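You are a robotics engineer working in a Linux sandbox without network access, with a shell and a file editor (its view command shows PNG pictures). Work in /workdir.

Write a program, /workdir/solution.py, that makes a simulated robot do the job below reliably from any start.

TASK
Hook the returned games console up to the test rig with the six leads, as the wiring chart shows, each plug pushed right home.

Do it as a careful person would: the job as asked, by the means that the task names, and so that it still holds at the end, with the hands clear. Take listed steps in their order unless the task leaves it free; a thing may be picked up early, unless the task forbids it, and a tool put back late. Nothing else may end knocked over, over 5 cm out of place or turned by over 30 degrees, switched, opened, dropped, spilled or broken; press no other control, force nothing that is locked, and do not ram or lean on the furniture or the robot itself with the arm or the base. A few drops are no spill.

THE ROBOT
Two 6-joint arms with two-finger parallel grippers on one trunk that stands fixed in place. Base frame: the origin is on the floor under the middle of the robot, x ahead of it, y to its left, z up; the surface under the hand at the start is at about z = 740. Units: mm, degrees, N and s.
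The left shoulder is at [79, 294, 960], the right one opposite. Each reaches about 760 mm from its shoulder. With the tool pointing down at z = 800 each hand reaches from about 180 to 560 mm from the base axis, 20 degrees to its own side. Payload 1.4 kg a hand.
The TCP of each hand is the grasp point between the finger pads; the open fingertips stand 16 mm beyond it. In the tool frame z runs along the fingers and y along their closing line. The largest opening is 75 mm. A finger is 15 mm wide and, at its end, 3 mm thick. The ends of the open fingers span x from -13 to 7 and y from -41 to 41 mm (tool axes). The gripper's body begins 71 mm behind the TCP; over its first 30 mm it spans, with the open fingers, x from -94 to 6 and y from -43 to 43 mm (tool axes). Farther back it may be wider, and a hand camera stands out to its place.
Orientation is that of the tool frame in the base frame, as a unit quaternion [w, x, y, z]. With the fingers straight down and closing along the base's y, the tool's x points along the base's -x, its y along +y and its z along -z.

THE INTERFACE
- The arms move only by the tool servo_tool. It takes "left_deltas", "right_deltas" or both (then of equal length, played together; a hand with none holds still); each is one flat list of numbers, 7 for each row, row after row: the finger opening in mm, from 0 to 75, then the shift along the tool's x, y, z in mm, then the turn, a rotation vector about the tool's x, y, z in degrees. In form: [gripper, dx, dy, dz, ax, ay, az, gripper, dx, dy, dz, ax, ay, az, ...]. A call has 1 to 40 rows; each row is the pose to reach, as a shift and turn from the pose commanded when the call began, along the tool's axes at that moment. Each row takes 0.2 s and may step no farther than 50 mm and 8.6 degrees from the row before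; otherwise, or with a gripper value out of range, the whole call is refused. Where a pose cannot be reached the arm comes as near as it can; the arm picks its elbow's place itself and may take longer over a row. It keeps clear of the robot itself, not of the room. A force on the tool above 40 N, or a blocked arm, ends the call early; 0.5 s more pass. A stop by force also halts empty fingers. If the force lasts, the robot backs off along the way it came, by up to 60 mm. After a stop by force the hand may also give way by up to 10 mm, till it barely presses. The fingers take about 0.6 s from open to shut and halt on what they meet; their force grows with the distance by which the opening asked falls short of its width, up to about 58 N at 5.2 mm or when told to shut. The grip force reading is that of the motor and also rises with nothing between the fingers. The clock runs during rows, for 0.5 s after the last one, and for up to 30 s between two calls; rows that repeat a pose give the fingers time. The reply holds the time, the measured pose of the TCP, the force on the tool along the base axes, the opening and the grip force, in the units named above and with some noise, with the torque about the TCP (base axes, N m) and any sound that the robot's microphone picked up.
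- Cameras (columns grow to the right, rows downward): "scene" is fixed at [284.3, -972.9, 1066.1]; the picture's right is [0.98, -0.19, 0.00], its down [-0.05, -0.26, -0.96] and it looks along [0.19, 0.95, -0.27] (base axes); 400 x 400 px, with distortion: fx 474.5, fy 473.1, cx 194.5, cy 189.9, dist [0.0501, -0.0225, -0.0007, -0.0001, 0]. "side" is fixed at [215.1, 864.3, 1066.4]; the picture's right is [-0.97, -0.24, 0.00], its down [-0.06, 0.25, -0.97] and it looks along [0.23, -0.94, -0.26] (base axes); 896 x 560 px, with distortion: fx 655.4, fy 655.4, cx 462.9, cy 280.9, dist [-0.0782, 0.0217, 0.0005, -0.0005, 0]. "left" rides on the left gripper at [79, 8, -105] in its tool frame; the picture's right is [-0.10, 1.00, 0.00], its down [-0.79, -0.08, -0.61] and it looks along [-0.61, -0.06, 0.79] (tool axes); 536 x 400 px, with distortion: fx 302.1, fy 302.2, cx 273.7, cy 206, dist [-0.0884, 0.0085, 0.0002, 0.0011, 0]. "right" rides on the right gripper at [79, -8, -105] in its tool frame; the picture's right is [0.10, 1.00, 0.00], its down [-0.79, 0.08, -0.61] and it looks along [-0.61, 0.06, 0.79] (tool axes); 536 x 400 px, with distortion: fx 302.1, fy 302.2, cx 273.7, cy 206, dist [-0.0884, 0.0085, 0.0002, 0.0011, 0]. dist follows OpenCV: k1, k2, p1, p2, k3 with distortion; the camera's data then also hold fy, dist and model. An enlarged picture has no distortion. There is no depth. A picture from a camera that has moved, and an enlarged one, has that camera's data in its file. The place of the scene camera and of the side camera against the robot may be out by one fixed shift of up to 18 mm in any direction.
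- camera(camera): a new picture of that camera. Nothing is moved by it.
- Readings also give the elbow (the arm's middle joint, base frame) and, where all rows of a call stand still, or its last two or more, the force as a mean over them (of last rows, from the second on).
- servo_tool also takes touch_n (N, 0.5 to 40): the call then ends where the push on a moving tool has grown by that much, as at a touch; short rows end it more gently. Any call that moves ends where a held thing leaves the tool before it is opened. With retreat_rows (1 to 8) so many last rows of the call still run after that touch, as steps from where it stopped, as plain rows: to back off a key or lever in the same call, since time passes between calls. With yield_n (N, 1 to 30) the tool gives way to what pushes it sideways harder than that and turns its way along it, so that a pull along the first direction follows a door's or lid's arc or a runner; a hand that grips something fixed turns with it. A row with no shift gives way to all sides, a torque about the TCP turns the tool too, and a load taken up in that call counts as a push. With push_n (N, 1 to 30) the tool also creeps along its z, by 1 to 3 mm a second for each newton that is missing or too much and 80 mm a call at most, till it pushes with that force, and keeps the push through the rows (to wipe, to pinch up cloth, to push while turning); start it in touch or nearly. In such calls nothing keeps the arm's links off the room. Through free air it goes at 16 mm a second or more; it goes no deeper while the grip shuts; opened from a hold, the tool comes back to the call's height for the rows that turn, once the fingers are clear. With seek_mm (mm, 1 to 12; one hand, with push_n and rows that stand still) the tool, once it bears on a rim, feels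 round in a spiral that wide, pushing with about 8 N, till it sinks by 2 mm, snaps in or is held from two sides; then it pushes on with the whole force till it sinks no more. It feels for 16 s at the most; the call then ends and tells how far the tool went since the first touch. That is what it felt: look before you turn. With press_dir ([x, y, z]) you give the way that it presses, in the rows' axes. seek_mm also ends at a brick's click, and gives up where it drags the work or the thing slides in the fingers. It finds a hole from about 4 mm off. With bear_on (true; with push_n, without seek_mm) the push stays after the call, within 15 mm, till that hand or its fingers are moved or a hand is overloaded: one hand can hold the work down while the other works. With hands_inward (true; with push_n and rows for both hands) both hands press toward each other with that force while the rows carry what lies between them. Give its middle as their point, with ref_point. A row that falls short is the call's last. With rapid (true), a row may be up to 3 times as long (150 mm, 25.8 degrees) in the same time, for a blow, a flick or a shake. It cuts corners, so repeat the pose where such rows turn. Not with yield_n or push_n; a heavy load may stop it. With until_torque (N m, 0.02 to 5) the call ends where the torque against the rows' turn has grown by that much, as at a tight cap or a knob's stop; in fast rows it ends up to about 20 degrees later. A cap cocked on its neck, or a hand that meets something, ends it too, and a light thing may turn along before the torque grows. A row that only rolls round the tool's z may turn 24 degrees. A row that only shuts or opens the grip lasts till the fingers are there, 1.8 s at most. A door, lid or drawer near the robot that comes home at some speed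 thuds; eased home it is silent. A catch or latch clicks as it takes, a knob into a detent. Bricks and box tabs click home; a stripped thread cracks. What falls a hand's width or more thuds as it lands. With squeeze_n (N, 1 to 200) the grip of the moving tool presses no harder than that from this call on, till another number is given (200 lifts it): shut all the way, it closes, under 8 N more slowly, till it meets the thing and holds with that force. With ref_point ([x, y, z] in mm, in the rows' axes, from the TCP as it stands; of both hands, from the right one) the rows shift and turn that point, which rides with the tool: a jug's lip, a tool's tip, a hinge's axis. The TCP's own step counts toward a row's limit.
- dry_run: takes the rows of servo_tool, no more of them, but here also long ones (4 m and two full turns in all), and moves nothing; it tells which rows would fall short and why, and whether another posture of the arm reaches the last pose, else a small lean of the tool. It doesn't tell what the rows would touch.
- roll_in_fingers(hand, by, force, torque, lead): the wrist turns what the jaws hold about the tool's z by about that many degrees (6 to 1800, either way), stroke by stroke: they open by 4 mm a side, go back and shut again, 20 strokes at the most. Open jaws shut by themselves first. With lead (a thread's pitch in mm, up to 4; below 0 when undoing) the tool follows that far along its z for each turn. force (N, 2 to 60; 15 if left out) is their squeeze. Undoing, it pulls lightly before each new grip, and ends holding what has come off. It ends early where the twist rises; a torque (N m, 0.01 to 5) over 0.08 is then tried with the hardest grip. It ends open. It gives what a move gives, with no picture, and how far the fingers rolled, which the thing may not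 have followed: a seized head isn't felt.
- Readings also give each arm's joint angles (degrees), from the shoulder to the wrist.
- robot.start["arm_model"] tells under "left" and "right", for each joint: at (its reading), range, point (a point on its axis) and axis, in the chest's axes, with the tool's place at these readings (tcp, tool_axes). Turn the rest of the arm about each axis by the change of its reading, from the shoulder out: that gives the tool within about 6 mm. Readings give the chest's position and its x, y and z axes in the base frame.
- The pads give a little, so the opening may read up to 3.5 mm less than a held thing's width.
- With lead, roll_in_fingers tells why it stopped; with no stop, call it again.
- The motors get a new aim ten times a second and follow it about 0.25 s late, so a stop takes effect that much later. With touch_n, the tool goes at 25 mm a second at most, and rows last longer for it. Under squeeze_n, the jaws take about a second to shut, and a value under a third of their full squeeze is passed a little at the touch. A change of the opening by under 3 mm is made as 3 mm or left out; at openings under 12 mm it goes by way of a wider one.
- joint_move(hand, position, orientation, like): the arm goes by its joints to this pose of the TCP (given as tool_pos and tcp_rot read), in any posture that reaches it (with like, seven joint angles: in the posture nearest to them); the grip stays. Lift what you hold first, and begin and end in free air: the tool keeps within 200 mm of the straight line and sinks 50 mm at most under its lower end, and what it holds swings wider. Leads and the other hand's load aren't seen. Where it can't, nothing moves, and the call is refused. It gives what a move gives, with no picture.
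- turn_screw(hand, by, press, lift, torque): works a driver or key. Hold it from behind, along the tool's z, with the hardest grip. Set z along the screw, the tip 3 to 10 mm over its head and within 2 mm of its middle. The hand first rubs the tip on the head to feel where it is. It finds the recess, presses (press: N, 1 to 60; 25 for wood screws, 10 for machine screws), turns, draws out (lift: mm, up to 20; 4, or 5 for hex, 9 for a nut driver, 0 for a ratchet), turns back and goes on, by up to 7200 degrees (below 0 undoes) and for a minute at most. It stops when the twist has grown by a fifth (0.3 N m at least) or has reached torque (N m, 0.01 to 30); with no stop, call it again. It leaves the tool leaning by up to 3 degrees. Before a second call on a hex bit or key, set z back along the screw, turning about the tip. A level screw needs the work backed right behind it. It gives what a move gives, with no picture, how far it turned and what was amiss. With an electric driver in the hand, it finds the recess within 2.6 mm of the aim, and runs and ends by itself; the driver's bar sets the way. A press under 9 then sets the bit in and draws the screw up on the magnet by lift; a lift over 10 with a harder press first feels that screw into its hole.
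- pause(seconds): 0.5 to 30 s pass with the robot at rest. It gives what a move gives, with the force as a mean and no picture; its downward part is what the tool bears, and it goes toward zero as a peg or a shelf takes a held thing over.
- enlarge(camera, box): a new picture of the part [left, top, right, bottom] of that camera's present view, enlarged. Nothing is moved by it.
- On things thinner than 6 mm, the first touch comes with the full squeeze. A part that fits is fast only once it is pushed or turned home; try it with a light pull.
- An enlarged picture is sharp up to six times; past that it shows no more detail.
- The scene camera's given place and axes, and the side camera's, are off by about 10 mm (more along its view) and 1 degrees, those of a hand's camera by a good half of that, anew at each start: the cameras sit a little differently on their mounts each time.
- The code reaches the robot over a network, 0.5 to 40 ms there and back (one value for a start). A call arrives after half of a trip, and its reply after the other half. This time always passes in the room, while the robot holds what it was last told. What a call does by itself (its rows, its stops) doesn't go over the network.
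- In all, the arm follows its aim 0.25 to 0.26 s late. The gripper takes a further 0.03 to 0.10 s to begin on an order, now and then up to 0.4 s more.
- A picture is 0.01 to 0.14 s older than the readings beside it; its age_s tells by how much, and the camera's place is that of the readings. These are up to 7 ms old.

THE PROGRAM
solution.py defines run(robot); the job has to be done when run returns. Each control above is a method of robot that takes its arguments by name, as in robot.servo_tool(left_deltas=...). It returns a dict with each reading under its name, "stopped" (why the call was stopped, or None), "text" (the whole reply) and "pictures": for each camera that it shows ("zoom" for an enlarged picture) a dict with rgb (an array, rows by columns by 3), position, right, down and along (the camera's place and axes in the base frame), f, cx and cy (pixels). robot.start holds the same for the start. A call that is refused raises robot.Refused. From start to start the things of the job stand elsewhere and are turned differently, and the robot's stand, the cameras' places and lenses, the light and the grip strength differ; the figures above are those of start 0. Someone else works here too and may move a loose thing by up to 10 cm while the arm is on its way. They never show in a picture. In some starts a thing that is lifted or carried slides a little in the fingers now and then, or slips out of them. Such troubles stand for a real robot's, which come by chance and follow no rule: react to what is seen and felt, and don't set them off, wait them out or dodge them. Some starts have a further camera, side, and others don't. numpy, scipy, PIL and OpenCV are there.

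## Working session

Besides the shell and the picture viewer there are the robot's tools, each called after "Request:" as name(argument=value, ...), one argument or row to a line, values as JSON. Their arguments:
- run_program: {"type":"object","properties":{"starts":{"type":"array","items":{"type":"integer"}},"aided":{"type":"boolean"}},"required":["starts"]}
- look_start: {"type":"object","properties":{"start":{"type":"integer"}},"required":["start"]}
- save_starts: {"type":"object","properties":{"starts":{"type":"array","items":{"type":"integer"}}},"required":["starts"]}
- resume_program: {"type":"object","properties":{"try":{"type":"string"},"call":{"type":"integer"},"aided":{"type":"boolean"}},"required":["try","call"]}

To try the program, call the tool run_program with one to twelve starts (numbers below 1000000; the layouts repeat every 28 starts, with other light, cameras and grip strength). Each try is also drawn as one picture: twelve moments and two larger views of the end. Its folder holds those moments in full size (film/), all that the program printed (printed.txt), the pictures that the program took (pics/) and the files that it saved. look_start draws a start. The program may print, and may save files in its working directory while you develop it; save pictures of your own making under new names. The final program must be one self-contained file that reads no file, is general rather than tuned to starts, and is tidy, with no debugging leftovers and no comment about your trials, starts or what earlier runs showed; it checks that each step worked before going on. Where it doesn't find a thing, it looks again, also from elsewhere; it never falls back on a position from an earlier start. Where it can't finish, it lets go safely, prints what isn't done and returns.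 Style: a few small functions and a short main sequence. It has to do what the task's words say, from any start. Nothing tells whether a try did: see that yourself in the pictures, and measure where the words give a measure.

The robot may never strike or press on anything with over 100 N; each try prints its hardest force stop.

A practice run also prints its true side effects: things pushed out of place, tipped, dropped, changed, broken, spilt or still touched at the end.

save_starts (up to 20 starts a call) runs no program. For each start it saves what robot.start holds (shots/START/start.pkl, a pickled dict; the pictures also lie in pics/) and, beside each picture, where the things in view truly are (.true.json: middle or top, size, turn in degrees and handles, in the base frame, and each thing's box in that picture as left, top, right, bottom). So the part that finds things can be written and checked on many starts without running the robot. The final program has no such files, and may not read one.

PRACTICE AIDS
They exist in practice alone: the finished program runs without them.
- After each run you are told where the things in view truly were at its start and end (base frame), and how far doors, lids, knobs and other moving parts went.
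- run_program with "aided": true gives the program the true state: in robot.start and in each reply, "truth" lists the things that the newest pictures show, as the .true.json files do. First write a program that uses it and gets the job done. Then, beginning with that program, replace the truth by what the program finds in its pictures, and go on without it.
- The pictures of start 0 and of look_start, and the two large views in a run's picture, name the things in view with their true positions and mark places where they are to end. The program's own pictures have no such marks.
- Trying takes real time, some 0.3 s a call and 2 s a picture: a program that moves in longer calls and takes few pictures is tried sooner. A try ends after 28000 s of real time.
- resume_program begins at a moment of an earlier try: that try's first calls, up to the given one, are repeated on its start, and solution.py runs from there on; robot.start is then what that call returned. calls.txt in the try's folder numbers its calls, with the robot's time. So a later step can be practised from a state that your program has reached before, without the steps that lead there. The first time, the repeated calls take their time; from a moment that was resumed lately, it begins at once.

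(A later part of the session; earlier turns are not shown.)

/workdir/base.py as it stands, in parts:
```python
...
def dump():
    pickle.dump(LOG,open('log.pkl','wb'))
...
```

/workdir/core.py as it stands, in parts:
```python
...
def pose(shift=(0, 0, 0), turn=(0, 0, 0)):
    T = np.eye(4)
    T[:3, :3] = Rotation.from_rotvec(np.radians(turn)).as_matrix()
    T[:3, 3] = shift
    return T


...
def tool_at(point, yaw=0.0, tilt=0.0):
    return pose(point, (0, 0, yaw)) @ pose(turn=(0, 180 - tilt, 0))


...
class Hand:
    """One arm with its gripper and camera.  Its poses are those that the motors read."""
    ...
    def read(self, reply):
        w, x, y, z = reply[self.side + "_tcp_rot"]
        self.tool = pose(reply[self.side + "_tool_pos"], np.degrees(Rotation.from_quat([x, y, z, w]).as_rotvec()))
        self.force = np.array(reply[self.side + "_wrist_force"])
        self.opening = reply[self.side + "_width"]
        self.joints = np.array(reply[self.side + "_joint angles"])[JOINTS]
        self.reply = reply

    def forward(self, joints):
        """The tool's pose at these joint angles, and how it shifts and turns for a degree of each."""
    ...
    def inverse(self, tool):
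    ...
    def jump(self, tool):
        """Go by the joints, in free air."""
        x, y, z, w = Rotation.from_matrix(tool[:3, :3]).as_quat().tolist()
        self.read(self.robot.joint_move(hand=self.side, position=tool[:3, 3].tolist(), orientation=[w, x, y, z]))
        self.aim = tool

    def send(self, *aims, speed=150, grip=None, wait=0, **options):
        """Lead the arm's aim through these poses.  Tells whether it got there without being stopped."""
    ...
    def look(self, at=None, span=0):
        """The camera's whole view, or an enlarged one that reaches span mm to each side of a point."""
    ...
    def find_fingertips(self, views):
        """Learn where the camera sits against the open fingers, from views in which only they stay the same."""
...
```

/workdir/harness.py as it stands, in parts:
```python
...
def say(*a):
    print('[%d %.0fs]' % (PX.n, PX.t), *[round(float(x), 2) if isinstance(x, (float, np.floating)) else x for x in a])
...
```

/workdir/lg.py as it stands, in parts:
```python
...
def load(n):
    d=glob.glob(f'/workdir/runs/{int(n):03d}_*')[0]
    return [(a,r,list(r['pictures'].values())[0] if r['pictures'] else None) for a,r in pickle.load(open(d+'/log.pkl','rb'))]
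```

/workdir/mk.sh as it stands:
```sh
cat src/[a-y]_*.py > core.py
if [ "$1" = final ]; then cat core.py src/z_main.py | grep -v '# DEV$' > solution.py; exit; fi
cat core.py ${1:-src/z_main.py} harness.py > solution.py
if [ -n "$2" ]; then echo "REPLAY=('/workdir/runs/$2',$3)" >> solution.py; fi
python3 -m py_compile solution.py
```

View /workdir/tmp/a.png

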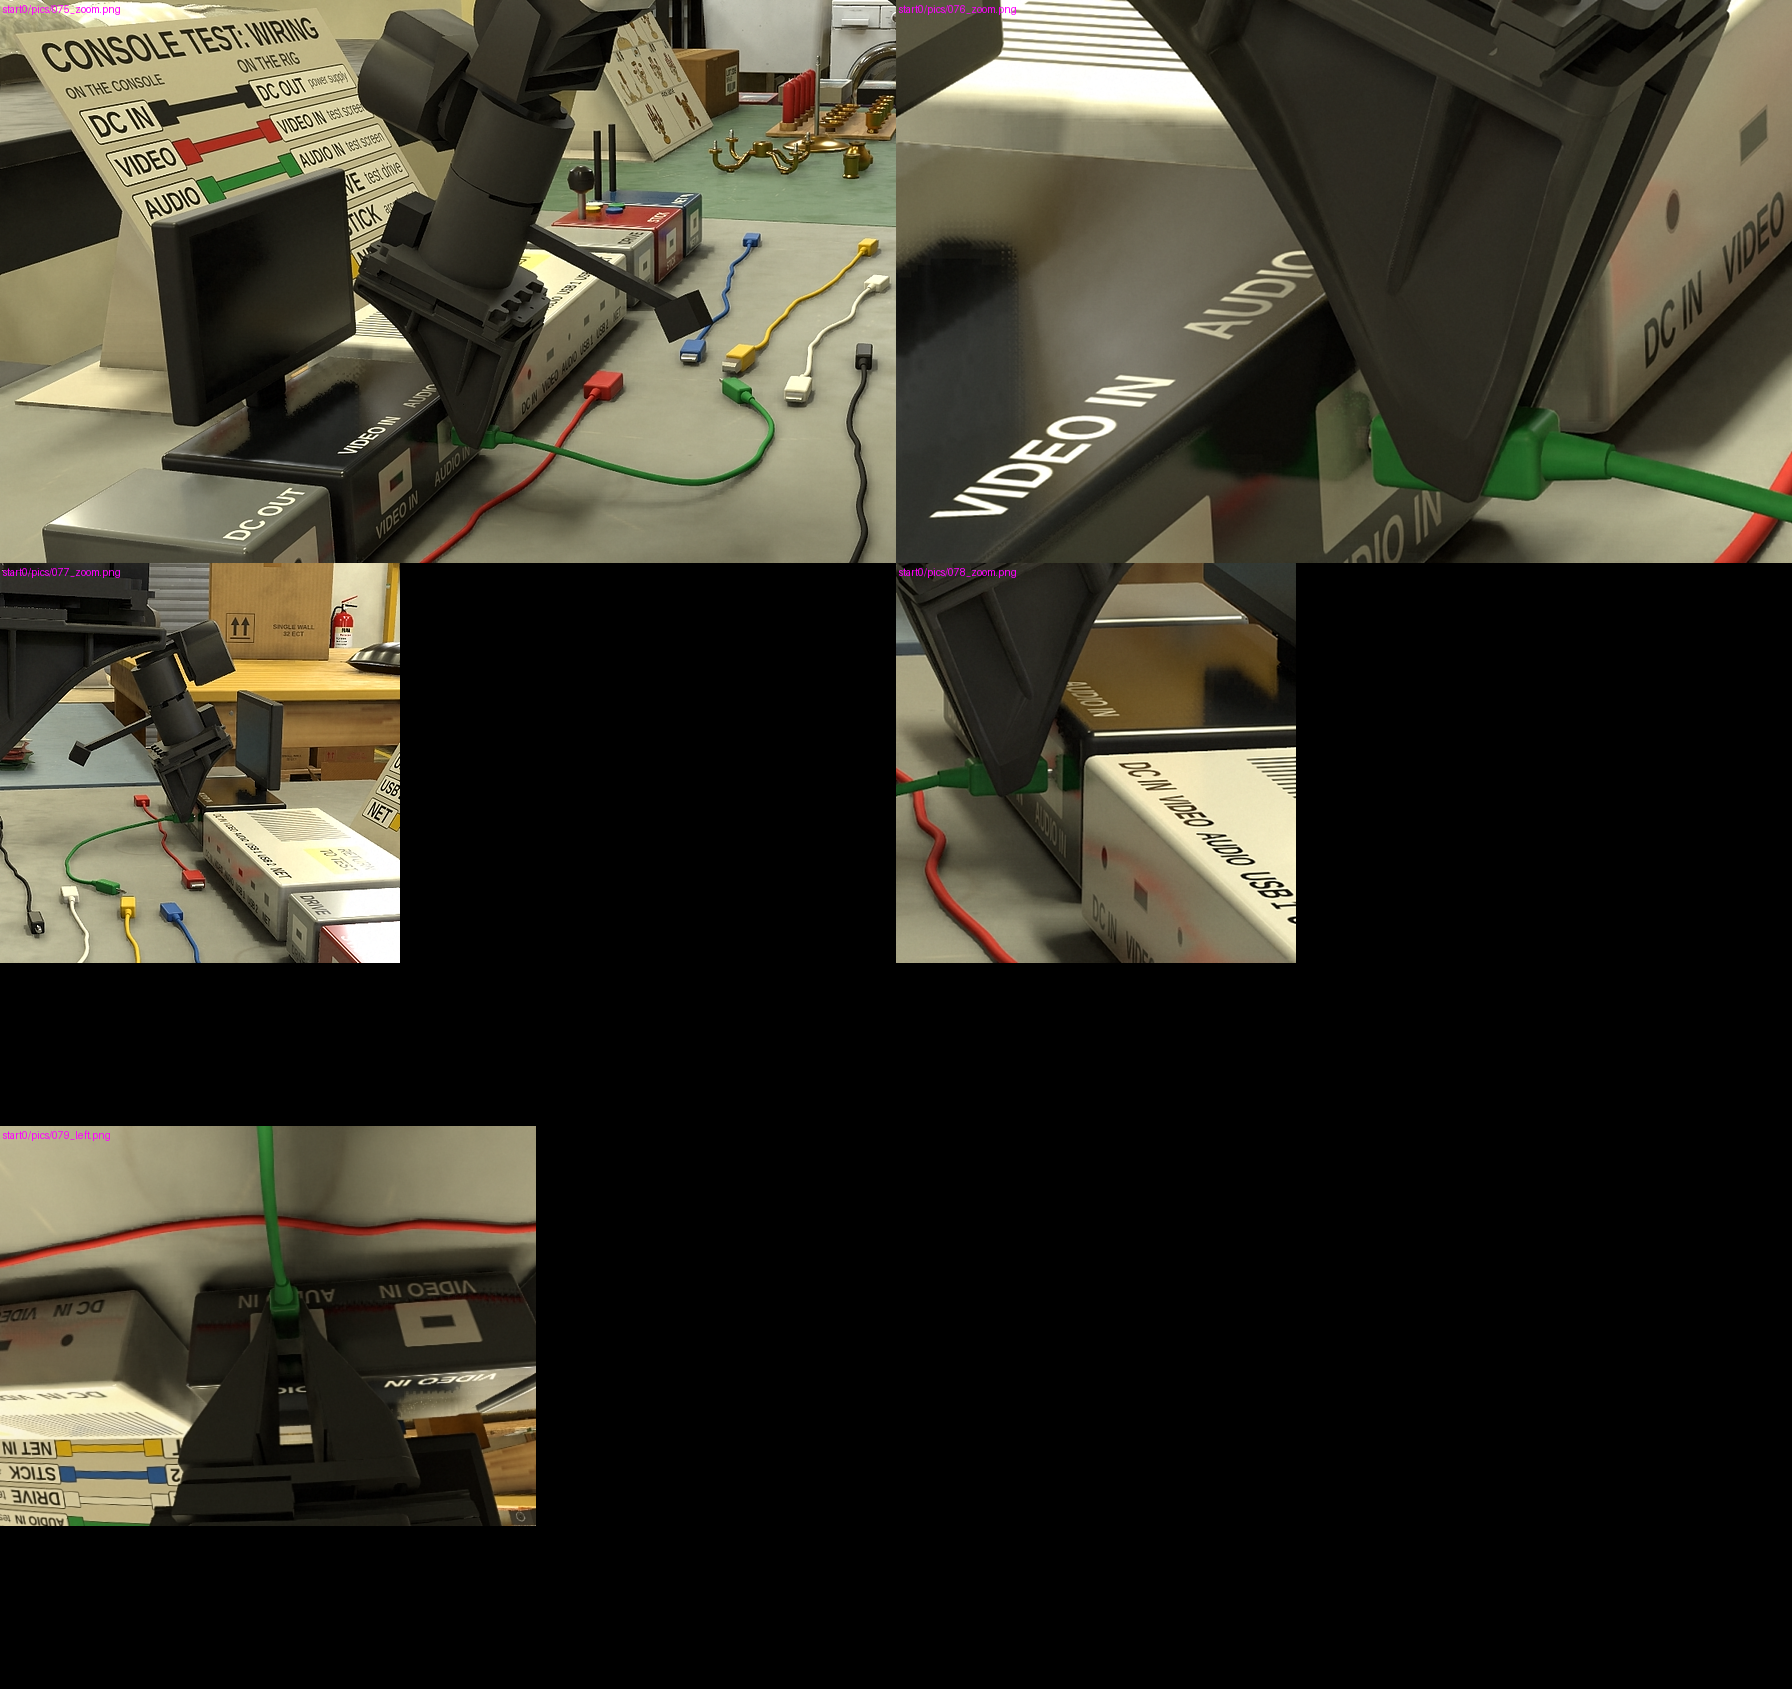

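```bash
cd /workdir && cat x_common.py - > e11.py <<'E'
def run(robot):
    np.set_printoptions(precision=2, suppress=True, linewidth=200)
    h = Hand(robot, 'left'); T0 = tool_at([400, 200, 830], 0, 28); h.jump(T0)
    for name, step, speed, wait in (('slow', 8, 10, 0), ('slow w', 8, 10, 2), ('mid', 8, 21, 0), ('fast', 8, 50, 0), ('fast w', 8, 50, 3), ('tiny', 3, 50, 0), ('tiny slow', 3, 4, 0), ('long', 20, 51, 0)):
        L = []; E = []
        for rep in range(2 if step < 20 else 3):
            h.send(pose([-15, 4, 0]) @ T0); h.send(pose([rep * 1.3, 0, 0]) @ T0, speed=50)
            for k in range(7 if step < 20 else 4):
                h.send(pose([step, -step * .15, 0]) @ h.aim, speed=speed, wait=wait)
                L.append(h.inverse(h.aim) - h.inverse(h.tool)); E.append(h.tool[:3, 3] - h.aim[:3, 3])
        L = np.array(L); E = np.array(E)
        print(name, 'lag', L.mean(0), 'sd', L.std(0), 'xyz', E.mean(0), 'sd', E.std(0))
        print('   elbow', L[:, 2]); print('   z', E[:, 2])
E
sh mk.sh e11.py
```

```text
(no output)
```

Request:
run_program(
  starts=[0,3],
)

```text
start 0: the program ran to its end; ended at 164 s after 145 calls; force stops 0; side effects: none; picture: runs/016_start0/film.png
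truly, at the start (base frame, mm): black lead middle [297.0, 97.0, 742.0]; black plug middle [279.0, 305.0, 746.0], turned 5.0 degrees; black plug middle [314.0, -110.0, 746.0], turned -175.0 degrees; red lead middle [497.0, 212.0, 742.0]; red plug middle [499.0, 419.0, 746.0], turned -1.0 degrees; red plug middle [495.0, 4.0, 746.0], turned 179.0 degrees; green lead middle [389.0, 202.0, 743.0]; green plug middle [384.0, 370.0, 746.0], turned 1.0 degrees; green plug middle [393.0, 34.0, 746.0], turned -179.0 degrees; white lead middle [349.0, -189.0, 742.0]; white plug middle [354.0, -26.0, 745.0], turned 1.0 degrees; white plug middle [327.0, -351.0, 745.0], turned 169.0 degrees; blue lead middle [467.0, -307.0, 742.0]; blue plug middle [451.0, -99.0, 745.0], turned 4.0 degrees; blue plug middle [483.0, -515.0, 745.0], turned -176.0 degrees; yellow lead middle [384.0, -291.0, 742.0]
truly, at the end (base frame, mm): black lead middle [297.0, 97.0, 742.0]; black plug middle [279.0, 305.0, 746.0], turned 5.0 degrees; black plug middle [314.0, -110.0, 746.0], turned -175.0 degrees; red lead middle [497.0, 212.0, 742.0]; red plug middle [499.0, 419.0, 746.0], turned -1.0 degrees; red plug middle [495.0, 4.0, 746.0], turned 179.0 degrees; green lead middle [389.0, 202.0, 743.0]; green plug middle [384.0, 370.0, 746.0], turned 1.0 degrees; green plug middle [393.0, 34.0, 746.0], turned -179.0 degrees; white lead middle [349.0, -189.0, 742.0]; white plug middle [354.0, -26.0, 745.0], turned 1.0 degrees; white plug middle [327.0, -351.0, 745.0], turned 169.0 degrees; blue lead middle [467.0, -307.0, 742.0]; blue plug middle [451.0, -99.0, 745.0], turned 4.0 degrees; blue plug middle [483.0, -515.0, 745.0], turned -176.0 degrees; yellow lead middle [384.0, -291.0, 742.0]
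slow lag [-0.2   0.39 -0.37  0.22 -0.02 -0.24] sd [0.11 0.11 0.12 0.12 0.18 0.09] xyz [-1.   -1.22  0.98] sd [0.54 0.53 0.49]
   elbow [-0.47 -0.42 -0.29 -0.25 -0.24 -0.53 -0.4  -0.58 -0.47 -0.44 -0.43 -0.22 -0.18 -0.25]
   z [0.5 0.6 0.5 2.2 1.2 1.6 1.3 0.5 1.1 0.6 0.5 1.  0.8 1.3]
slow w lag [-0.1   0.21 -0.21  0.24 -0.04 -0.07] sd [0.12 0.06 0.13 0.1  0.14 0.2 ] xyz [-0.08 -0.64  0.64] sd [0.48 0.73 0.5 ]
   elbow [-0.35 -0.35 -0.27 -0.38 -0.36 -0.06 -0.06 -0.37 -0.15 -0.17 -0.06 -0.06 -0.1  -0.13]
   z [ 0.4 -0.1  0.7  0.3  0.1  1.4  1.6 -0.1  0.9  0.4  0.9  0.8  1.1  0.6]
mid lag [-0.05  0.02 -0.04  0.3  -0.01 -0.  ] sd [0.16 0.1  0.13 0.11 0.17 0.22] xyz [ 0.89 -0.64  0.34] sd [0.46 0.82 0.35]
   elbow [-0.21 -0.07  0.11 -0.23 -0.22 -0.03  0.06  0.05  0.17  0.09 -0.09 -0.1  -0.16  0.06]
   z [ 0.2  0.6  0.7  0.4  1.   0.1  0.7  0.   0.   0.5  0.2 -0.3 -0.   0.6]
fast lag [-0.01 -0.2   0.25  0.32 -0.01 -0.02] sd [0.16 0.14 0.12 0.15 0.17 0.21] xyz [ 2.36 -0.79  0.34] sd [0.43 0.84 0.67]
   elbow [0.24 0.26 0.34 0.31 0.5  0.28 0.41 0.08 0.04 0.19 0.12 0.22 0.23 0.27]
   z [-0.6 -0.2  0.2  0.7 -0.3  0.6  0.1 -1.   0.1  1.2  1.1  1.1  1.1  0.6]
fast w lag [-0.03 -0.12 -0.13  0.8   0.02 -0.1 ] sd [0.13 0.09 0.14 0.1  0.15 0.18] xyz [ 1.94 -1.   -0.41] sd [0.52 0.72 0.62]
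   elbow [-0.   -0.25 -0.28 -0.26 -0.26 -0.09  0.06 -0.12 -0.33 -0.28  0.04 -0.07 -0.05  0.1 ]
   z [-0.5 -1.3 -1.  -0.9 -0.6 -0.1  0.9 -0.3 -0.3 -0.4 -0.7 -1.2 -0.1  0.7]
tiny lag [ 0.23 -0.26 -0.1   0.82  0.23  0.15] sd [0.09 0.07 0.11 0.14 0.09 0.13] xyz [ 2.17  0.22 -1.06] sd [0.36 0.45 0.52]
   elbow [ 0.1   0.08 -0.13 -0.11 -0.04 -0.04 -0.26 -0.2  -0.31 -0.08 -0.14 -0.05 -0.13 -0.14]
   z [-0.8  0.4 -1.2 -1.1 -1.  -0.6 -1.7 -1.6 -1.6 -1.5 -1.4 -1.1 -0.9 -0.8]
tiny slow lag [ 0.26 -0.16 -0.29  0.92  0.28  0.11] sd [0.1  0.1  0.09 0.12 0.08 0.13] xyz [ 1.56  0.44 -1.28] sd [0.45 0.46 0.46]
   elbow [-0.35 -0.16 -0.2  -0.24 -0.21 -0.21 -0.25 -0.35 -0.33 -0.36 -0.23 -0.51 -0.4  -0.33]
   z [-2.3 -0.5 -1.6 -1.2 -1.2 -0.6 -0.7 -1.2 -1.5 -1.5 -1.4 -1.  -1.6 -1.6]
long lag [ 0.05  0.11 -0.51  0.97 -0.02 -0.06] sd [0.14 0.09 0.13 0.15 0.21 0.15] xyz [ 0.93  0.07 -0.56] sd [0.28 0.76 0.5 ]
   elbow [-0.3  -0.55 -0.6  -0.52 -0.54 -0.31 -0.56 -0.51 -0.51 -0.54 -0.79 -0.39]
   z [-0.5 -1.1 -0.4 -0.3 -0.5 -0.7 -0.1  0.3 -1.2 -1.3 -1.   0.1]

start 3: the program ran to its end; ended at 167 s after 145 calls; force stops 0; side effects: none; picture: runs/016_start3/film.png
truly, at the start (base frame, mm): black lead middle [360.0, 193.0, 742.0]; black plug middle [358.0, 402.0, 746.0], turned 1.0 degrees; black plug middle [362.0, -16.0, 746.0], turned -179.0 degrees; red lead middle [469.0, 283.0, 742.0]; red plug middle [460.0, 490.0, 746.0], turned 2.0 degrees; red plug middle [478.0, 76.0, 746.0], turned -178.0 degrees; green lead middle [441.0, 241.0, 743.0]; green plug middle [454.0, 409.0, 746.0], turned -4.0 degrees; green plug middle [427.0, 74.0, 746.0], turned 176.0 degrees; white lead middle [445.0, -238.0, 742.0]; white plug middle [445.0, -74.0, 745.0], turned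 0.0 degrees; white plug middle [445.0, -401.0, 745.0], turned -180.0 degrees; blue lead middle [485.0, -212.0, 742.0]; blue plug middle [479.0, -3.0, 745.0], turned 2.0 degrees; blue plug middle [492.0, -420.0, 745.0], turned -178.0 degrees; yellow lead middle [322.0, -178.0, 742.0]
truly, at the end (base frame, mm): black lead middle [360.0, 193.0, 742.0]; black plug middle [358.0, 402.0, 746.0], turned 1.0 degrees; black plug middle [362.0, -16.0, 746.0], turned -179.0 degrees; red lead middle [469.0, 283.0, 742.0]; red plug middle [460.0, 490.0, 746.0], turned 2.0 degrees; red plug middle [478.0, 76.0, 746.0], turned -178.0 degrees; green lead middle [441.0, 241.0, 743.0]; green plug middle [454.0, 409.0, 746.0], turned -4.0 degrees; green plug middle [427.0, 74.0, 746.0], turned 176.0 degrees; white lead middle [445.0, -238.0, 742.0]; white plug middle [445.0, -74.0, 745.0], turned 0.0 degrees; white plug middle [445.0, -401.0, 745.0], turned -180.0 degrees; blue lead middle [485.0, -212.0, 742.0]; blue plug middle [479.0, -3.0, 745.0], turned 2.0 degrees; blue plug middle [492.0, -420.0, 745.0], turned -178.0 degrees; yellow lead middle [322.0, -178.0, 742.0]
slow lag [-0.21  0.5  -0.52  0.37 -0.1  -0.31] sd [0.12 0.08 0.13 0.11 0.17 0.13] xyz [-1.09 -1.06  1.14] sd [0.45 0.62 0.4 ]
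   elbow [-0.72 -0.79 -0.53 -0.29 -0.46 -0.59 -0.56 -0.64 -0.58 -0.43 -0.39 -0.53 -0.35 -0.48]
   z [0.4 0.5 1.6 1.2 1.4 1.8 1.2 0.7 1.  0.9 1.4 1.1 1.6 1.2]
slow w lag [-0.17  0.27 -0.3   0.4  -0.13 -0.29] sd [0.07 0.08 0.07 0.05 0.15 0.1 ] xyz [ 0.04 -1.04  0.79] sd [0.3  0.37 0.38]
   elbow [-0.37 -0.37 -0.39 -0.33 -0.26 -0.34 -0.31 -0.23 -0.3  -0.24 -0.3  -0.27 -0.36 -0.15]
   z [ 0.8  0.8  0.8  0.4  1.   1.4  0.9 -0.1  0.5  0.5  0.8  0.8  1.1  1.4]
mid lag [-0.14  0.04 -0.11  0.42 -0.1  -0.23] sd [0.09 0.09 0.09 0.09 0.17 0.12] xyz [ 0.85 -1.11  0.28] sd [0.45 0.37 0.36]
   elbow [-0.16 -0.11 -0.25 -0.02 -0.15 -0.14 -0.33 -0.03 -0.12 -0.14 -0.05 -0.07  0.06 -0.08]
   z [-0.2  0.6  0.3  0.8  0.8  0.3  0.6  0.1 -0.2 -0.2  0.2 -0.1  0.2  0.7]
fast lag [-0.11 -0.15  0.07  0.46 -0.08 -0.19] sd [0.11 0.12 0.09 0.11 0.17 0.14] xyz [ 1.74 -1.22 -0.05] sd [0.48 0.49 0.66]
   elbow [-0.07  0.06  0.17 -0.05  0.11 -0.01  0.11  0.08 -0.06  0.04  0.17  0.04  0.21  0.15]
   z [-0.3 -0.3  0.6  0.3  0.6  0.7  1.  -1.3 -1.  -0.6 -0.5 -0.4  0.3  0.2]
fast w lag [-0.1  -0.33  0.2   0.55 -0.07 -0.18] sd [0.11 0.1  0.12 0.1  0.16 0.13] xyz [ 2.53 -1.44 -0.45] sd [0.45 0.56 0.35]
   elbow [ 0.2  -0.07  0.2   0.14  0.27  0.31  0.18  0.27  0.21  0.4   0.18  0.05  0.34  0.1 ]
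   z [-0.2 -0.3  0.  -0.5  0.  -0.3 -0.7 -0.8 -1.1 -0.6  0.  -0.7 -0.2 -0.9]
tiny lag [ 0.12 -0.32  0.03  0.65  0.15  0.08] sd [0.1  0.08 0.16 0.12 0.07 0.14] xyz [ 2.12 -0.25 -1.02] sd [0.51 0.54 0.24]
   elbow [ 0.09  0.13  0.19  0.27  0.06  0.23  0.2  -0.21 -0.03  0.04  0.03 -0.12 -0.25 -0.16]
   z [-1.  -1.1 -0.7 -0.9 -0.6 -0.9 -0.6 -1.4 -1.3 -1.2 -1.1 -1.1 -1.2 -1.2]
tiny slow lag [ 0.2  -0.23 -0.2   0.79  0.17  0.09] sd [0.09 0.06 0.12 0.14 0.09 0.12] xyz [ 1.49  0.39 -1.39] sd [0.4  0.36 0.32]
   elbow [-0.22  0.01 -0.18 -0.22 -0.01 -0.23 -0.13 -0.28 -0.33 -0.3  -0.35 -0.26 -0.33  0.  ]
   z [-1.5 -1.1 -1.3 -1.7 -0.8 -2.  -1.4 -1.6 -1.3 -1.5 -1.4 -1.1 -1.8 -1. ]
long lag [ 0.05 -0.12 -0.2   0.76 -0.08 -0.08] sd [0.05 0.09 0.15 0.12 0.16 0.09] xyz [ 1.63  0.03 -0.79] sd [0.6  0.41 0.43]
   elbow [-0.44 -0.18 -0.26 -0.21 -0.38 -0.43 -0.07 -0.01 -0.14 -0.13 -0.09 -0.  ]
   z [-1.5 -1.1 -0.6  0.1 -1.1 -1.  -1.  -0.7 -1.2 -0.5 -0.2 -0.7]
```

```bash
cd /workdir && cat runs/016_start*/printed.txt
```

```text
slow lag [-0.2   0.39 -0.37  0.22 -0.02 -0.24] sd [0.11 0.11 0.12 0.12 0.18 0.09] xyz [-1.   -1.22  0.98] sd [0.54 0.53 0.49]
   elbow [-0.47 -0.42 -0.29 -0.25 -0.24 -0.53 -0.4  -0.58 -0.47 -0.44 -0.43 -0.22 -0.18 -0.25]
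   z [0.5 0.6 0.5 2.2 1.2 1.6 1.3 0.5 1.1 0.6 0.5 1.  0.8 1.3]
slow w lag [-0.1   0.21 -0.21  0.24 -0.04 -0.07] sd [0.12 0.06 0.13 0.1  0.14 0.2 ] xyz [-0.08 -0.64  0.64] sd [0.48 0.73 0.5 ]
   elbow [-0.35 -0.35 -0.27 -0.38 -0.36 -0.06 -0.06 -0.37 -0.15 -0.17 -0.06 -0.06 -0.1  -0.13]
   z [ 0.4 -0.1  0.7  0.3  0.1  1.4  1.6 -0.1  0.9  0.4  0.9  0.8  1.1  0.6]
mid lag [-0.05  0.02 -0.04  0.3  -0.01 -0.  ] sd [0.16 0.1  0.13 0.11 0.17 0.22] xyz [ 0.89 -0.64  0.34] sd [0.46 0.82 0.35]
   elbow [-0.21 -0.07  0.11 -0.23 -0.22 -0.03  0.06  0.05  0.17  0.09 -0.09 -0.1  -0.16  0.06]
   z [ 0.2  0.6  0.7  0.4  1.   0.1  0.7  0.   0.   0.5  0.2 -0.3 -0.   0.6]
fast lag [-0.01 -0.2   0.25  0.32 -0.01 -0.02] sd [0.16 0.14 0.12 0.15 0.17 0.21] xyz [ 2.36 -0.79  0.34] sd [0.43 0.84 0.67]
   elbow [0.24 0.26 0.34 0.31 0.5  0.28 0.41 0.08 0.04 0.19 0.12 0.22 0.23 0.27]
   z [-0.6 -0.2  0.2  0.7 -0.3  0.6  0.1 -1.   0.1  1.2  1.1  1.1  1.1  0.6]
fast w lag [-0.03 -0.12 -0.13  0.8   0.02 -0.1 ] sd [0.13 0.09 0.14 0.1  0.15 0.18] xyz [ 1.94 -1.   -0.41] sd [0.52 0.72 0.62]
   elbow [-0.   -0.25 -0.28 -0.26 -0.26 -0.09  0.06 -0.12 -0.33 -0.28  0.04 -0.07 -0.05  0.1 ]
   z [-0.5 -1.3 -1.  -0.9 -0.6 -0.1  0.9 -0.3 -0.3 -0.4 -0.7 -1.2 -0.1  0.7]
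tiny lag [ 0.23 -0.26 -0.1   0.82  0.23  0.15] sd [0.09 0.07 0.11 0.14 0.09 0.13] xyz [ 2.17  0.22 -1.06] sd [0.36 0.45 0.52]
   elbow [ 0.1   0.08 -0.13 -0.11 -0.04 -0.04 -0.26 -0.2  -0.31 -0.08 -0.14 -0.05 -0.13 -0.14]
   z [-0.8  0.4 -1.2 -1.1 -1.  -0.6 -1.7 -1.6 -1.6 -1.5 -1.4 -1.1 -0.9 -0.8]
tiny slow lag [ 0.26 -0.16 -0.29  0.92  0.28  0.11] sd [0.1  0.1  0.09 0.12 0.08 0.13] xyz [ 1.56  0.44 -1.28] sd [0.45 0.46 0.46]
   elbow [-0.35 -0.16 -0.2  -0.24 -0.21 -0.21 -0.25 -0.35 -0.33 -0.36 -0.23 -0.51 -0.4  -0.33]
   z [-2.3 -0.5 -1.6 -1.2 -1.2 -0.6 -0.7 -1.2 -1.5 -1.5 -1.4 -1.  -1.6 -1.6]
long lag [ 0.05  0.11 -0.51  0.97 -0.02 -0.06] sd [0.14 0.09 0.13 0.15 0.21 0.15] xyz [ 0.93  0.07 -0.56] sd [0.28 0.76 0.5 ]
   elbow [-0.3  -0.55 -0.6  -0.52 -0.54 -0.31 -0.56 -0.51 -0.51 -0.54 -0.79 -0.39]
   z [-0.5 -1.1 -0.4 -0.3 -0.5 -0.7 -0.1  0.3 -1.2 -1.3 -1.   0.1]
slow lag [-0.21  0.5  -0.52  0.37 -0.1  -0.31] sd [0.12 0.08 0.13 0.11 0.17 0.13] xyz [-1.09 -1.06  1.14] sd [0.45 0.62 0.4 ]
   elbow [-0.72 -0.79 -0.53 -0.29 -0.46 -0.59 -0.56 -0.64 -0.58 -0.43 -0.39 -0.53 -0.35 -0.48]
   z [0.4 0.5 1.6 1.2 1.4 1.8 1.2 0.7 1.  0.9 1.4 1.1 1.6 1.2]
slow w lag [-0.17  0.27 -0.3   0.4  -0.13 -0.29] sd [0.07 0.08 0.07 0.05 0.15 0.1 ] xyz [ 0.04 -1.04  0.79] sd [0.3  0.37 0.38]
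   elbow [-0.37 -0.37 -0.39 -0.33 -0.26 -0.34 -0.31 -0.23 -0.3  -0.24 -0.3  -0.27 -0.36 -0.15]
   z [ 0.8  0.8  0.8  0.4  1.   1.4  0.9 -0.1  0.5  0.5  0.8  0.8  1.1  1.4]
mid lag [-0.14  0.04 -0.11  0.42 -0.1  -0.23] sd [0.09 0.09 0.09 0.09 0.17 0.12] xyz [ 0.85 -1.11  0.28] sd [0.45 0.37 0.36]
   elbow [-0.16 -0.11 -0.25 -0.02 -0.15 -0.14 -0.33 -0.03 -0.12 -0.14 -0.05 -0.07  0.06 -0.08]
   z [-0.2  0.6  0.3  0.8  0.8  0.3  0.6  0.1 -0.2 -0.2  0.2 -0.1  0.2  0.7]
fast lag [-0.11 -0.15  0.07  0.46 -0.08 -0.19] sd [0.11 0.12 0.09 0.11 0.17 0.14] xyz [ 1.74 -1.22 -0.05] sd [0.48 0.49 0.66]
   elbow [-0.07  0.06  0.17 -0.05  0.11 -0.01  0.11  0.08 -0.06  0.04  0.17  0.04  0.21  0.15]
   z [-0.3 -0.3  0.6  0.3  0.6  0.7  1.  -1.3 -1.  -0.6 -0.5 -0.4  0.3  0.2]
fast w lag [-0.1  -0.33  0.2   0.55 -0.07 -0.18] sd [0.11 0.1  0.12 0.1  0.16 0.13] xyz [ 2.53 -1.44 -0.45] sd [0.45 0.56 0.35]
   elbow [ 0.2  -0.07  0.2   0.14  0.27  0.31  0.18  0.27  0.21  0.4   0.18  0.05  0.34  0.1 ]
   z [-0.2 -0.3  0.  -0.5  0.  -0.3 -0.7 -0.8 -1.1 -0.6  0.  -0.7 -0.2 -0.9]
tiny lag [ 0.12 -0.32  0.03  0.65  0.15  0.08] sd [0.1  0.08 0.16 0.12 0.07 0.14] xyz [ 2.12 -0.25 -1.02] sd [0.51 0.54 0.24]
   elbow [ 0.09  0.13  0.19  0.27  0.06  0.23  0.2  -0.21 -0.03  0.04  0.03 -0.12 -0.25 -0.16]
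   z [-1.  -1.1 -0.7 -0.9 -0.6 -0.9 -0.6 -1.4 -1.3 -1.2 -1.1 -1.1 -1.2 -1.2]
tiny slow lag [ 0.2  -0.23 -0.2   0.79  0.17  0.09] sd [0.09 0.06 0.12 0.14 0.09 0.12] xyz [ 1.49  0.39 -1.39] sd [0.4  0.36 0.32]
   elbow [-0.22  0.01 -0.18 -0.22 -0.01 -0.23 -0.13 -0.28 -0.33 -0.3  -0.35 -0.26 -0.33  0.  ]
   z [-1.5 -1.1 -1.3 -1.7 -0.8 -2.  -1.4 -1.6 -1.3 -1.5 -1.4 -1.1 -1.8 -1. ]
long lag [ 0.05 -0.12 -0.2   0.76 -0.08 -0.08] sd [0.05 0.09 0.15 0.12 0.16 0.09] xyz [ 1.63  0.03 -0.79] sd [0.6  0.41 0.43]
   elbow [-0.44 -0.18 -0.26 -0.21 -0.38 -0.43 -0.07 -0.01 -0.14 -0.13 -0.09 -0.  ]
   z [-1.5 -1.1 -0.6  0.1 -1.1 -1.  -1.  -0.7 -1.2 -0.5 -0.2 -0.7]
```

```bash
cd /workdir && cat x_common.py - > e12.py <<'E'
def run(robot):
    np.set_printoptions(precision=2, suppress=True, linewidth=200)
    robot.start = pickle.load(open('/workdir/shots/0/start.pkl', 'rb'))
    h = Hand(robot, 'left'); h.read(robot.pause(seconds=0.5)); h.aim = h.tool; h.grip = 0
    q = h.inverse(h.tool); J = h.forward(q)[1]; KP = np.array([80, 80, 80, 12, 10, 10.])
    d = np.degrees(np.degrees(J[:3]).T / 1000 @ np.array([7., 0, 0]) / KP); D = []
    def go(x):
        h.send(h.forward(q + d + x)[0], wait=3, speed=60)
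        qq = h.inverse(h.tool); W = np.r_[h.force, h.reply['left_wrist_torque']]
        D.append((q + d + x - qq, W, h.forward(qq)[1], qq - q, h.reply['stopped']))
    go(np.zeros(6))
    for j, a in enumerate((1.2, 1.5, 1.2, 3, 4, 3)):
        for s in (1, -1, 0): go(np.eye(6)[j] * a * s)
    pickle.dump(D, open('D.pkl', 'wb'))
E
sh mk.sh e12.py
```

```text
(no output)
```

Request:
resume_program(
  try="013_start0",
  call=65,
)

```text
start 0: the program ran to its end; ended at 93 s after 20 calls; force stops 0; side effects: rig green lead a is still touched; picture: runs/017_start0/film.png
truly, at the start (base frame, mm): black lead middle [297.0, 97.0, 742.0]; black plug middle [279.0, 305.0, 746.0], turned 5.0 degrees; black plug middle [314.0, -110.0, 746.0], turned -175.0 degrees; red lead middle [497.0, 212.0, 742.0]; red plug middle [499.0, 419.0, 746.0], turned -1.0 degrees; red plug middle [495.0, 4.0, 746.0], turned 179.0 degrees; green lead middle [389.0, 202.0, 743.0]; green plug middle [384.0, 370.0, 746.0], turned 1.0 degrees; green plug middle [393.0, 34.0, 746.0], turned -179.0 degrees; white lead middle [349.0, -189.0, 742.0]; white plug middle [354.0, -26.0, 745.0], turned 1.0 degrees; white plug middle [327.0, -351.0, 745.0], turned 169.0 degrees; blue lead middle [467.0, -307.0, 742.0]; blue plug middle [451.0, -99.0, 745.0], turned 4.0 degrees; blue plug middle [483.0, -515.0, 745.0], turned -176.0 degrees; yellow lead middle [384.0, -291.0, 742.0]
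truly, at the end (base frame, mm): black lead middle [297.0, 97.0, 742.0]; black plug middle [279.0, 305.0, 746.0], turned 5.0 degrees; black plug middle [314.0, -110.0, 746.0], turned -175.0 degrees; red lead middle [497.0, 212.0, 742.0]; red plug middle [499.0, 419.0, 746.0], turned -1.0 degrees; red plug middle [495.0, 4.0, 746.0], turned 179.0 degrees; green lead middle [397.0, 127.0, 751.0]; green plug middle [521.0, 187.0, 774.0], turned -90.0 degrees; green plug middle [398.0, -10.0, 746.0], turned -142.0 degrees; white lead middle [349.0, -189.0, 742.0]; white plug middle [354.0, -26.0, 745.0], turned 1.0 degrees; white plug middle [327.0, -351.0, 745.0], turned 169.0 degrees; blue lead middle [467.0, -307.0, 742.0]; blue plug middle [451.0, -99.0, 745.0], turned 4.0 degrees; blue plug middle [483.0, -515.0, 745.0], turned -176.0 degrees; yellow lead middle [384.0, -291.0, 742.0]
```

```bash
cd /workdir && python3 - <<'E'
import pickle,numpy as np
np.set_printoptions(precision=2,suppress=True,linewidth=200)
D=pickle.load(open('runs/017_start0/D.pkl','rb'))
T=[]
for lag,W,J,dq,st in D:
    Jm=np.r_[np.degrees(J[:3])/1000,J[3:]]; tau=Jm.T@W; T.append(tau); print(lag,W,tau,dq,st and 'STOP')
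T=np.array(T);L=np.radians([d[0] for d in D])
A=np.linalg.lstsq(np.c_[L,np.ones(len(L))],T,rcond=None)[0]; print(-A.T)
E
```

```text
[-0.49 -0.67 -1.96 -7.21  1.37 -0.03] [-5.2   0.6  -1.   -0.04  0.18 -0.04] [ 0.35  1.51  2.37  1.45 -0.21 -0.05] [-0.09 -0.17  0.16 -0.41  0.24  0.07] None
[ 0.36 -0.78 -1.8  -7.33  1.07  0.03] [-4.9   1.1  -1.8  -0.1   0.17 -0.02] [ 0.08  1.82  2.5   1.44 -0.17 -0.03] [ 0.27 -0.06 -0.   -0.29  0.53  0.01] None
[-1.47 -0.68 -1.97 -7.11  1.68  0.12] [-6.2  -2.7  -0.5   0.27 -0.18  0.03] [ 1.9   1.04  2.01  1.18 -0.39  0.02] [-0.3  -0.16  0.17 -0.52 -0.07 -0.08] None
[-0.41 -0.7  -1.94 -7.14  1.61 -0.01] [-4.9  -0.3  -0.3  -0.03 -0.05 -0.01] [ 0.7   0.89  1.76  1.06 -0.26  0.01] [-0.16 -0.14  0.14 -0.49 -0.01  0.05] None
[-0.4   0.68 -1.9  -7.16  1.67  0.1 ] [-9.9   0.    2.   -0.08 -0.12 -0.01] [ 1.13  0.62  2.87  1.99 -0.43  0.02] [-0.17 -0.02  0.1  -0.47 -0.07 -0.06] None
[-0.4  -2.14 -1.88 -7.25  1.62 -0.  ] [-4.7   0.5  -4.5  -0.1  -0.2   0.02] [ 0.28  2.62  2.77  1.18 -0.16  0.03] [-0.17 -0.2   0.08 -0.37 -0.02  0.04] None
[-0.42 -0.72 -1.9  -7.15  1.64  0.09] [-6.   -0.2  -1.1  -0.04  0.    0.02] [ 0.75  1.48  2.43  1.42 -0.3   0.04] [-0.15 -0.12  0.1  -0.47 -0.03 -0.05] None
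[-0.43 -0.72 -0.78 -7.08  1.61 -0.03] [-3.2  -0.8   0.   -0.06  0.05 -0.05] [ 0.78  0.53  1.11  0.71 -0.34  0.01] [-0.14 -0.12  0.18 -0.55 -0.    0.07] None
[-0.43 -0.73 -3.05 -7.19  1.61 -0.03] [-11.1    2.1   -3.6   -0.09  -0.01  -0.07] [ 0.37  3.54  5.15  2.86 -0.23 -0.13] [-0.14 -0.11  0.05 -0.43 -0.    0.07] None
[-0.42 -0.72 -1.9  -7.16  1.61 -0.02] [-4.3  -1.1  -1.5  -0.05  0.18 -0.07] [ 1.06  1.51  2.02  1.17 -0.47  0.  ] [-0.15 -0.12  0.09 -0.47 -0.01  0.06] None
[-0.43 -0.73 -1.92 -4.24  1.66  0.07] [-4.8  -0.2  -1.1  -0.12 -0.08 -0.09] [ 0.73  1.18  1.9   1.05 -0.35 -0.03] [-0.14 -0.12  0.11 -0.38 -0.06 -0.03] None
[ -0.42  -0.71  -1.96 -10.     1.58  -0.01] [-8.    1.5  -0.6  -0.06  0.12 -0.06] [ 0.28  1.77  3.28  2.05 -0.18 -0.1 ] [-0.15 -0.13  0.15 -0.62  0.02  0.05] None
[-0.42 -0.72 -1.9  -7.15  1.64  0.09] [-4.2  -1.8  -2.1  -0.07  0.07 -0.02] [ 1.32  1.62  1.97  1.04 -0.55  0.09] [-0.15 -0.12  0.1  -0.47 -0.03 -0.05] None
[-0.96 -0.76 -1.87 -7.2   3.93  0.05] [-4.9  -1.2  -3.1  -0.05  0.32 -0.12] [ 1.22  2.46  2.8   1.54 -0.59 -0.04] [ 0.39 -0.08  0.06 -0.43  1.67 -0.01] None
[-0.46 -0.75 -1.86 -7.19 -2.    0.09] [-8.2   0.2   0.1   0.29 -0.41  0.23] [0.62 1.01 2.61 1.55 0.15 0.06] [-0.11 -0.09  0.06 -0.44 -0.39 -0.05] None
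[-0.45 -0.74 -1.86 -7.21  1.49 -0.03] [-7.3  -1.8  -1.3   0.01 -0.11  0.02] [ 1.63  1.62  2.71  1.54 -0.54  0.08] [-0.12 -0.1   0.06 -0.42  0.11  0.07] None
[-0.51 -0.75 -1.84 -7.27  1.26  2.02] [-8.7   0.6  -0.7   0.02 -0.32 -0.32] [ 1.04  1.49  3.07  1.76 -0.3  -0.34] [-0.06 -0.1   0.04 -0.35  0.34  1.02] None
[-0.53 -0.69 -1.94 -7.16  1.56 -1.12] [-8.4  -0.7  -0.5  -0.19 -0.25  0.08] [ 1.19  1.31  2.8   1.61 -0.52  0.19] [-0.04 -0.15  0.14 -0.46  0.04 -1.84] None
[-0.49 -0.68 -1.97 -7.15  1.52  0.63] [-6.8   0.6  -0.4  -0.01  0.05 -0.03] [ 0.52  1.39  2.66  1.66 -0.21 -0.05] [-0.08 -0.16  0.17 -0.47  0.09 -0.59] None
[[ 55.25 -16.55 -12.5   -4.12  -1.48   1.66  -1.48]
 [-24.24  42.44  72.89   5.91 -13.95  -2.93   2.31]
 [-17.7   -0.42  99.44  13.4   -1.91  -9.71   2.33]
 [ -9.53 -15.85  53.04   9.74  -0.02  -5.81   1.23]
 [ -3.89   5.24   3.36   1.6    6.97  -2.8    0.49]
 [  2.1   -0.09  -3.77  -0.86   1.09   9.33  -0.25]]
```

```bash
cd /workdir && cat x_common.py - > e13.py <<'E'
def run(robot):
    for side in ('left', 'right'):
        h = Hand(robot, side); V = []
        for k, y in enumerate((570, 460, 350, 240, 130, 20)):
            T = tool_at([360, h.sign * y, 890], 0, -10)
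            h.jump(T) if k == 0 else h.send(T, speed=240)
            V.append(h.look())
        h.find_fingertips(V)
        for y in (40, 200, 360):
            h.send(tool_at([420, h.sign * y, 835], 0, 20), speed=240); h.look()
        h.send(tool_at([330, h.sign * 480, 900], 0, 0), speed=240)
    say('ok')
E
sh mk.sh e13.py; python3 - <<'E'
import pickle,numpy as np
s=pickle.load(open('/workdir/shots/0/start.pkl','rb')); print(s['arm_model']['left']['range'], s['arm_model']['right']['range'])
E
```

```text
[[-148.0, 173.0], [-88.0, 118.0], [0.0, 0.0], [2.0, 175.0], [-88.0, 88.0], [2.0, 178.0], [-118.0, 118.0]] [[-148.0, 173.0], [-88.0, 118.0], [0.0, 0.0], [2.0, 175.0], [-88.0, 88.0], [2.0, 178.0], [-118.0, 118.0]]
```

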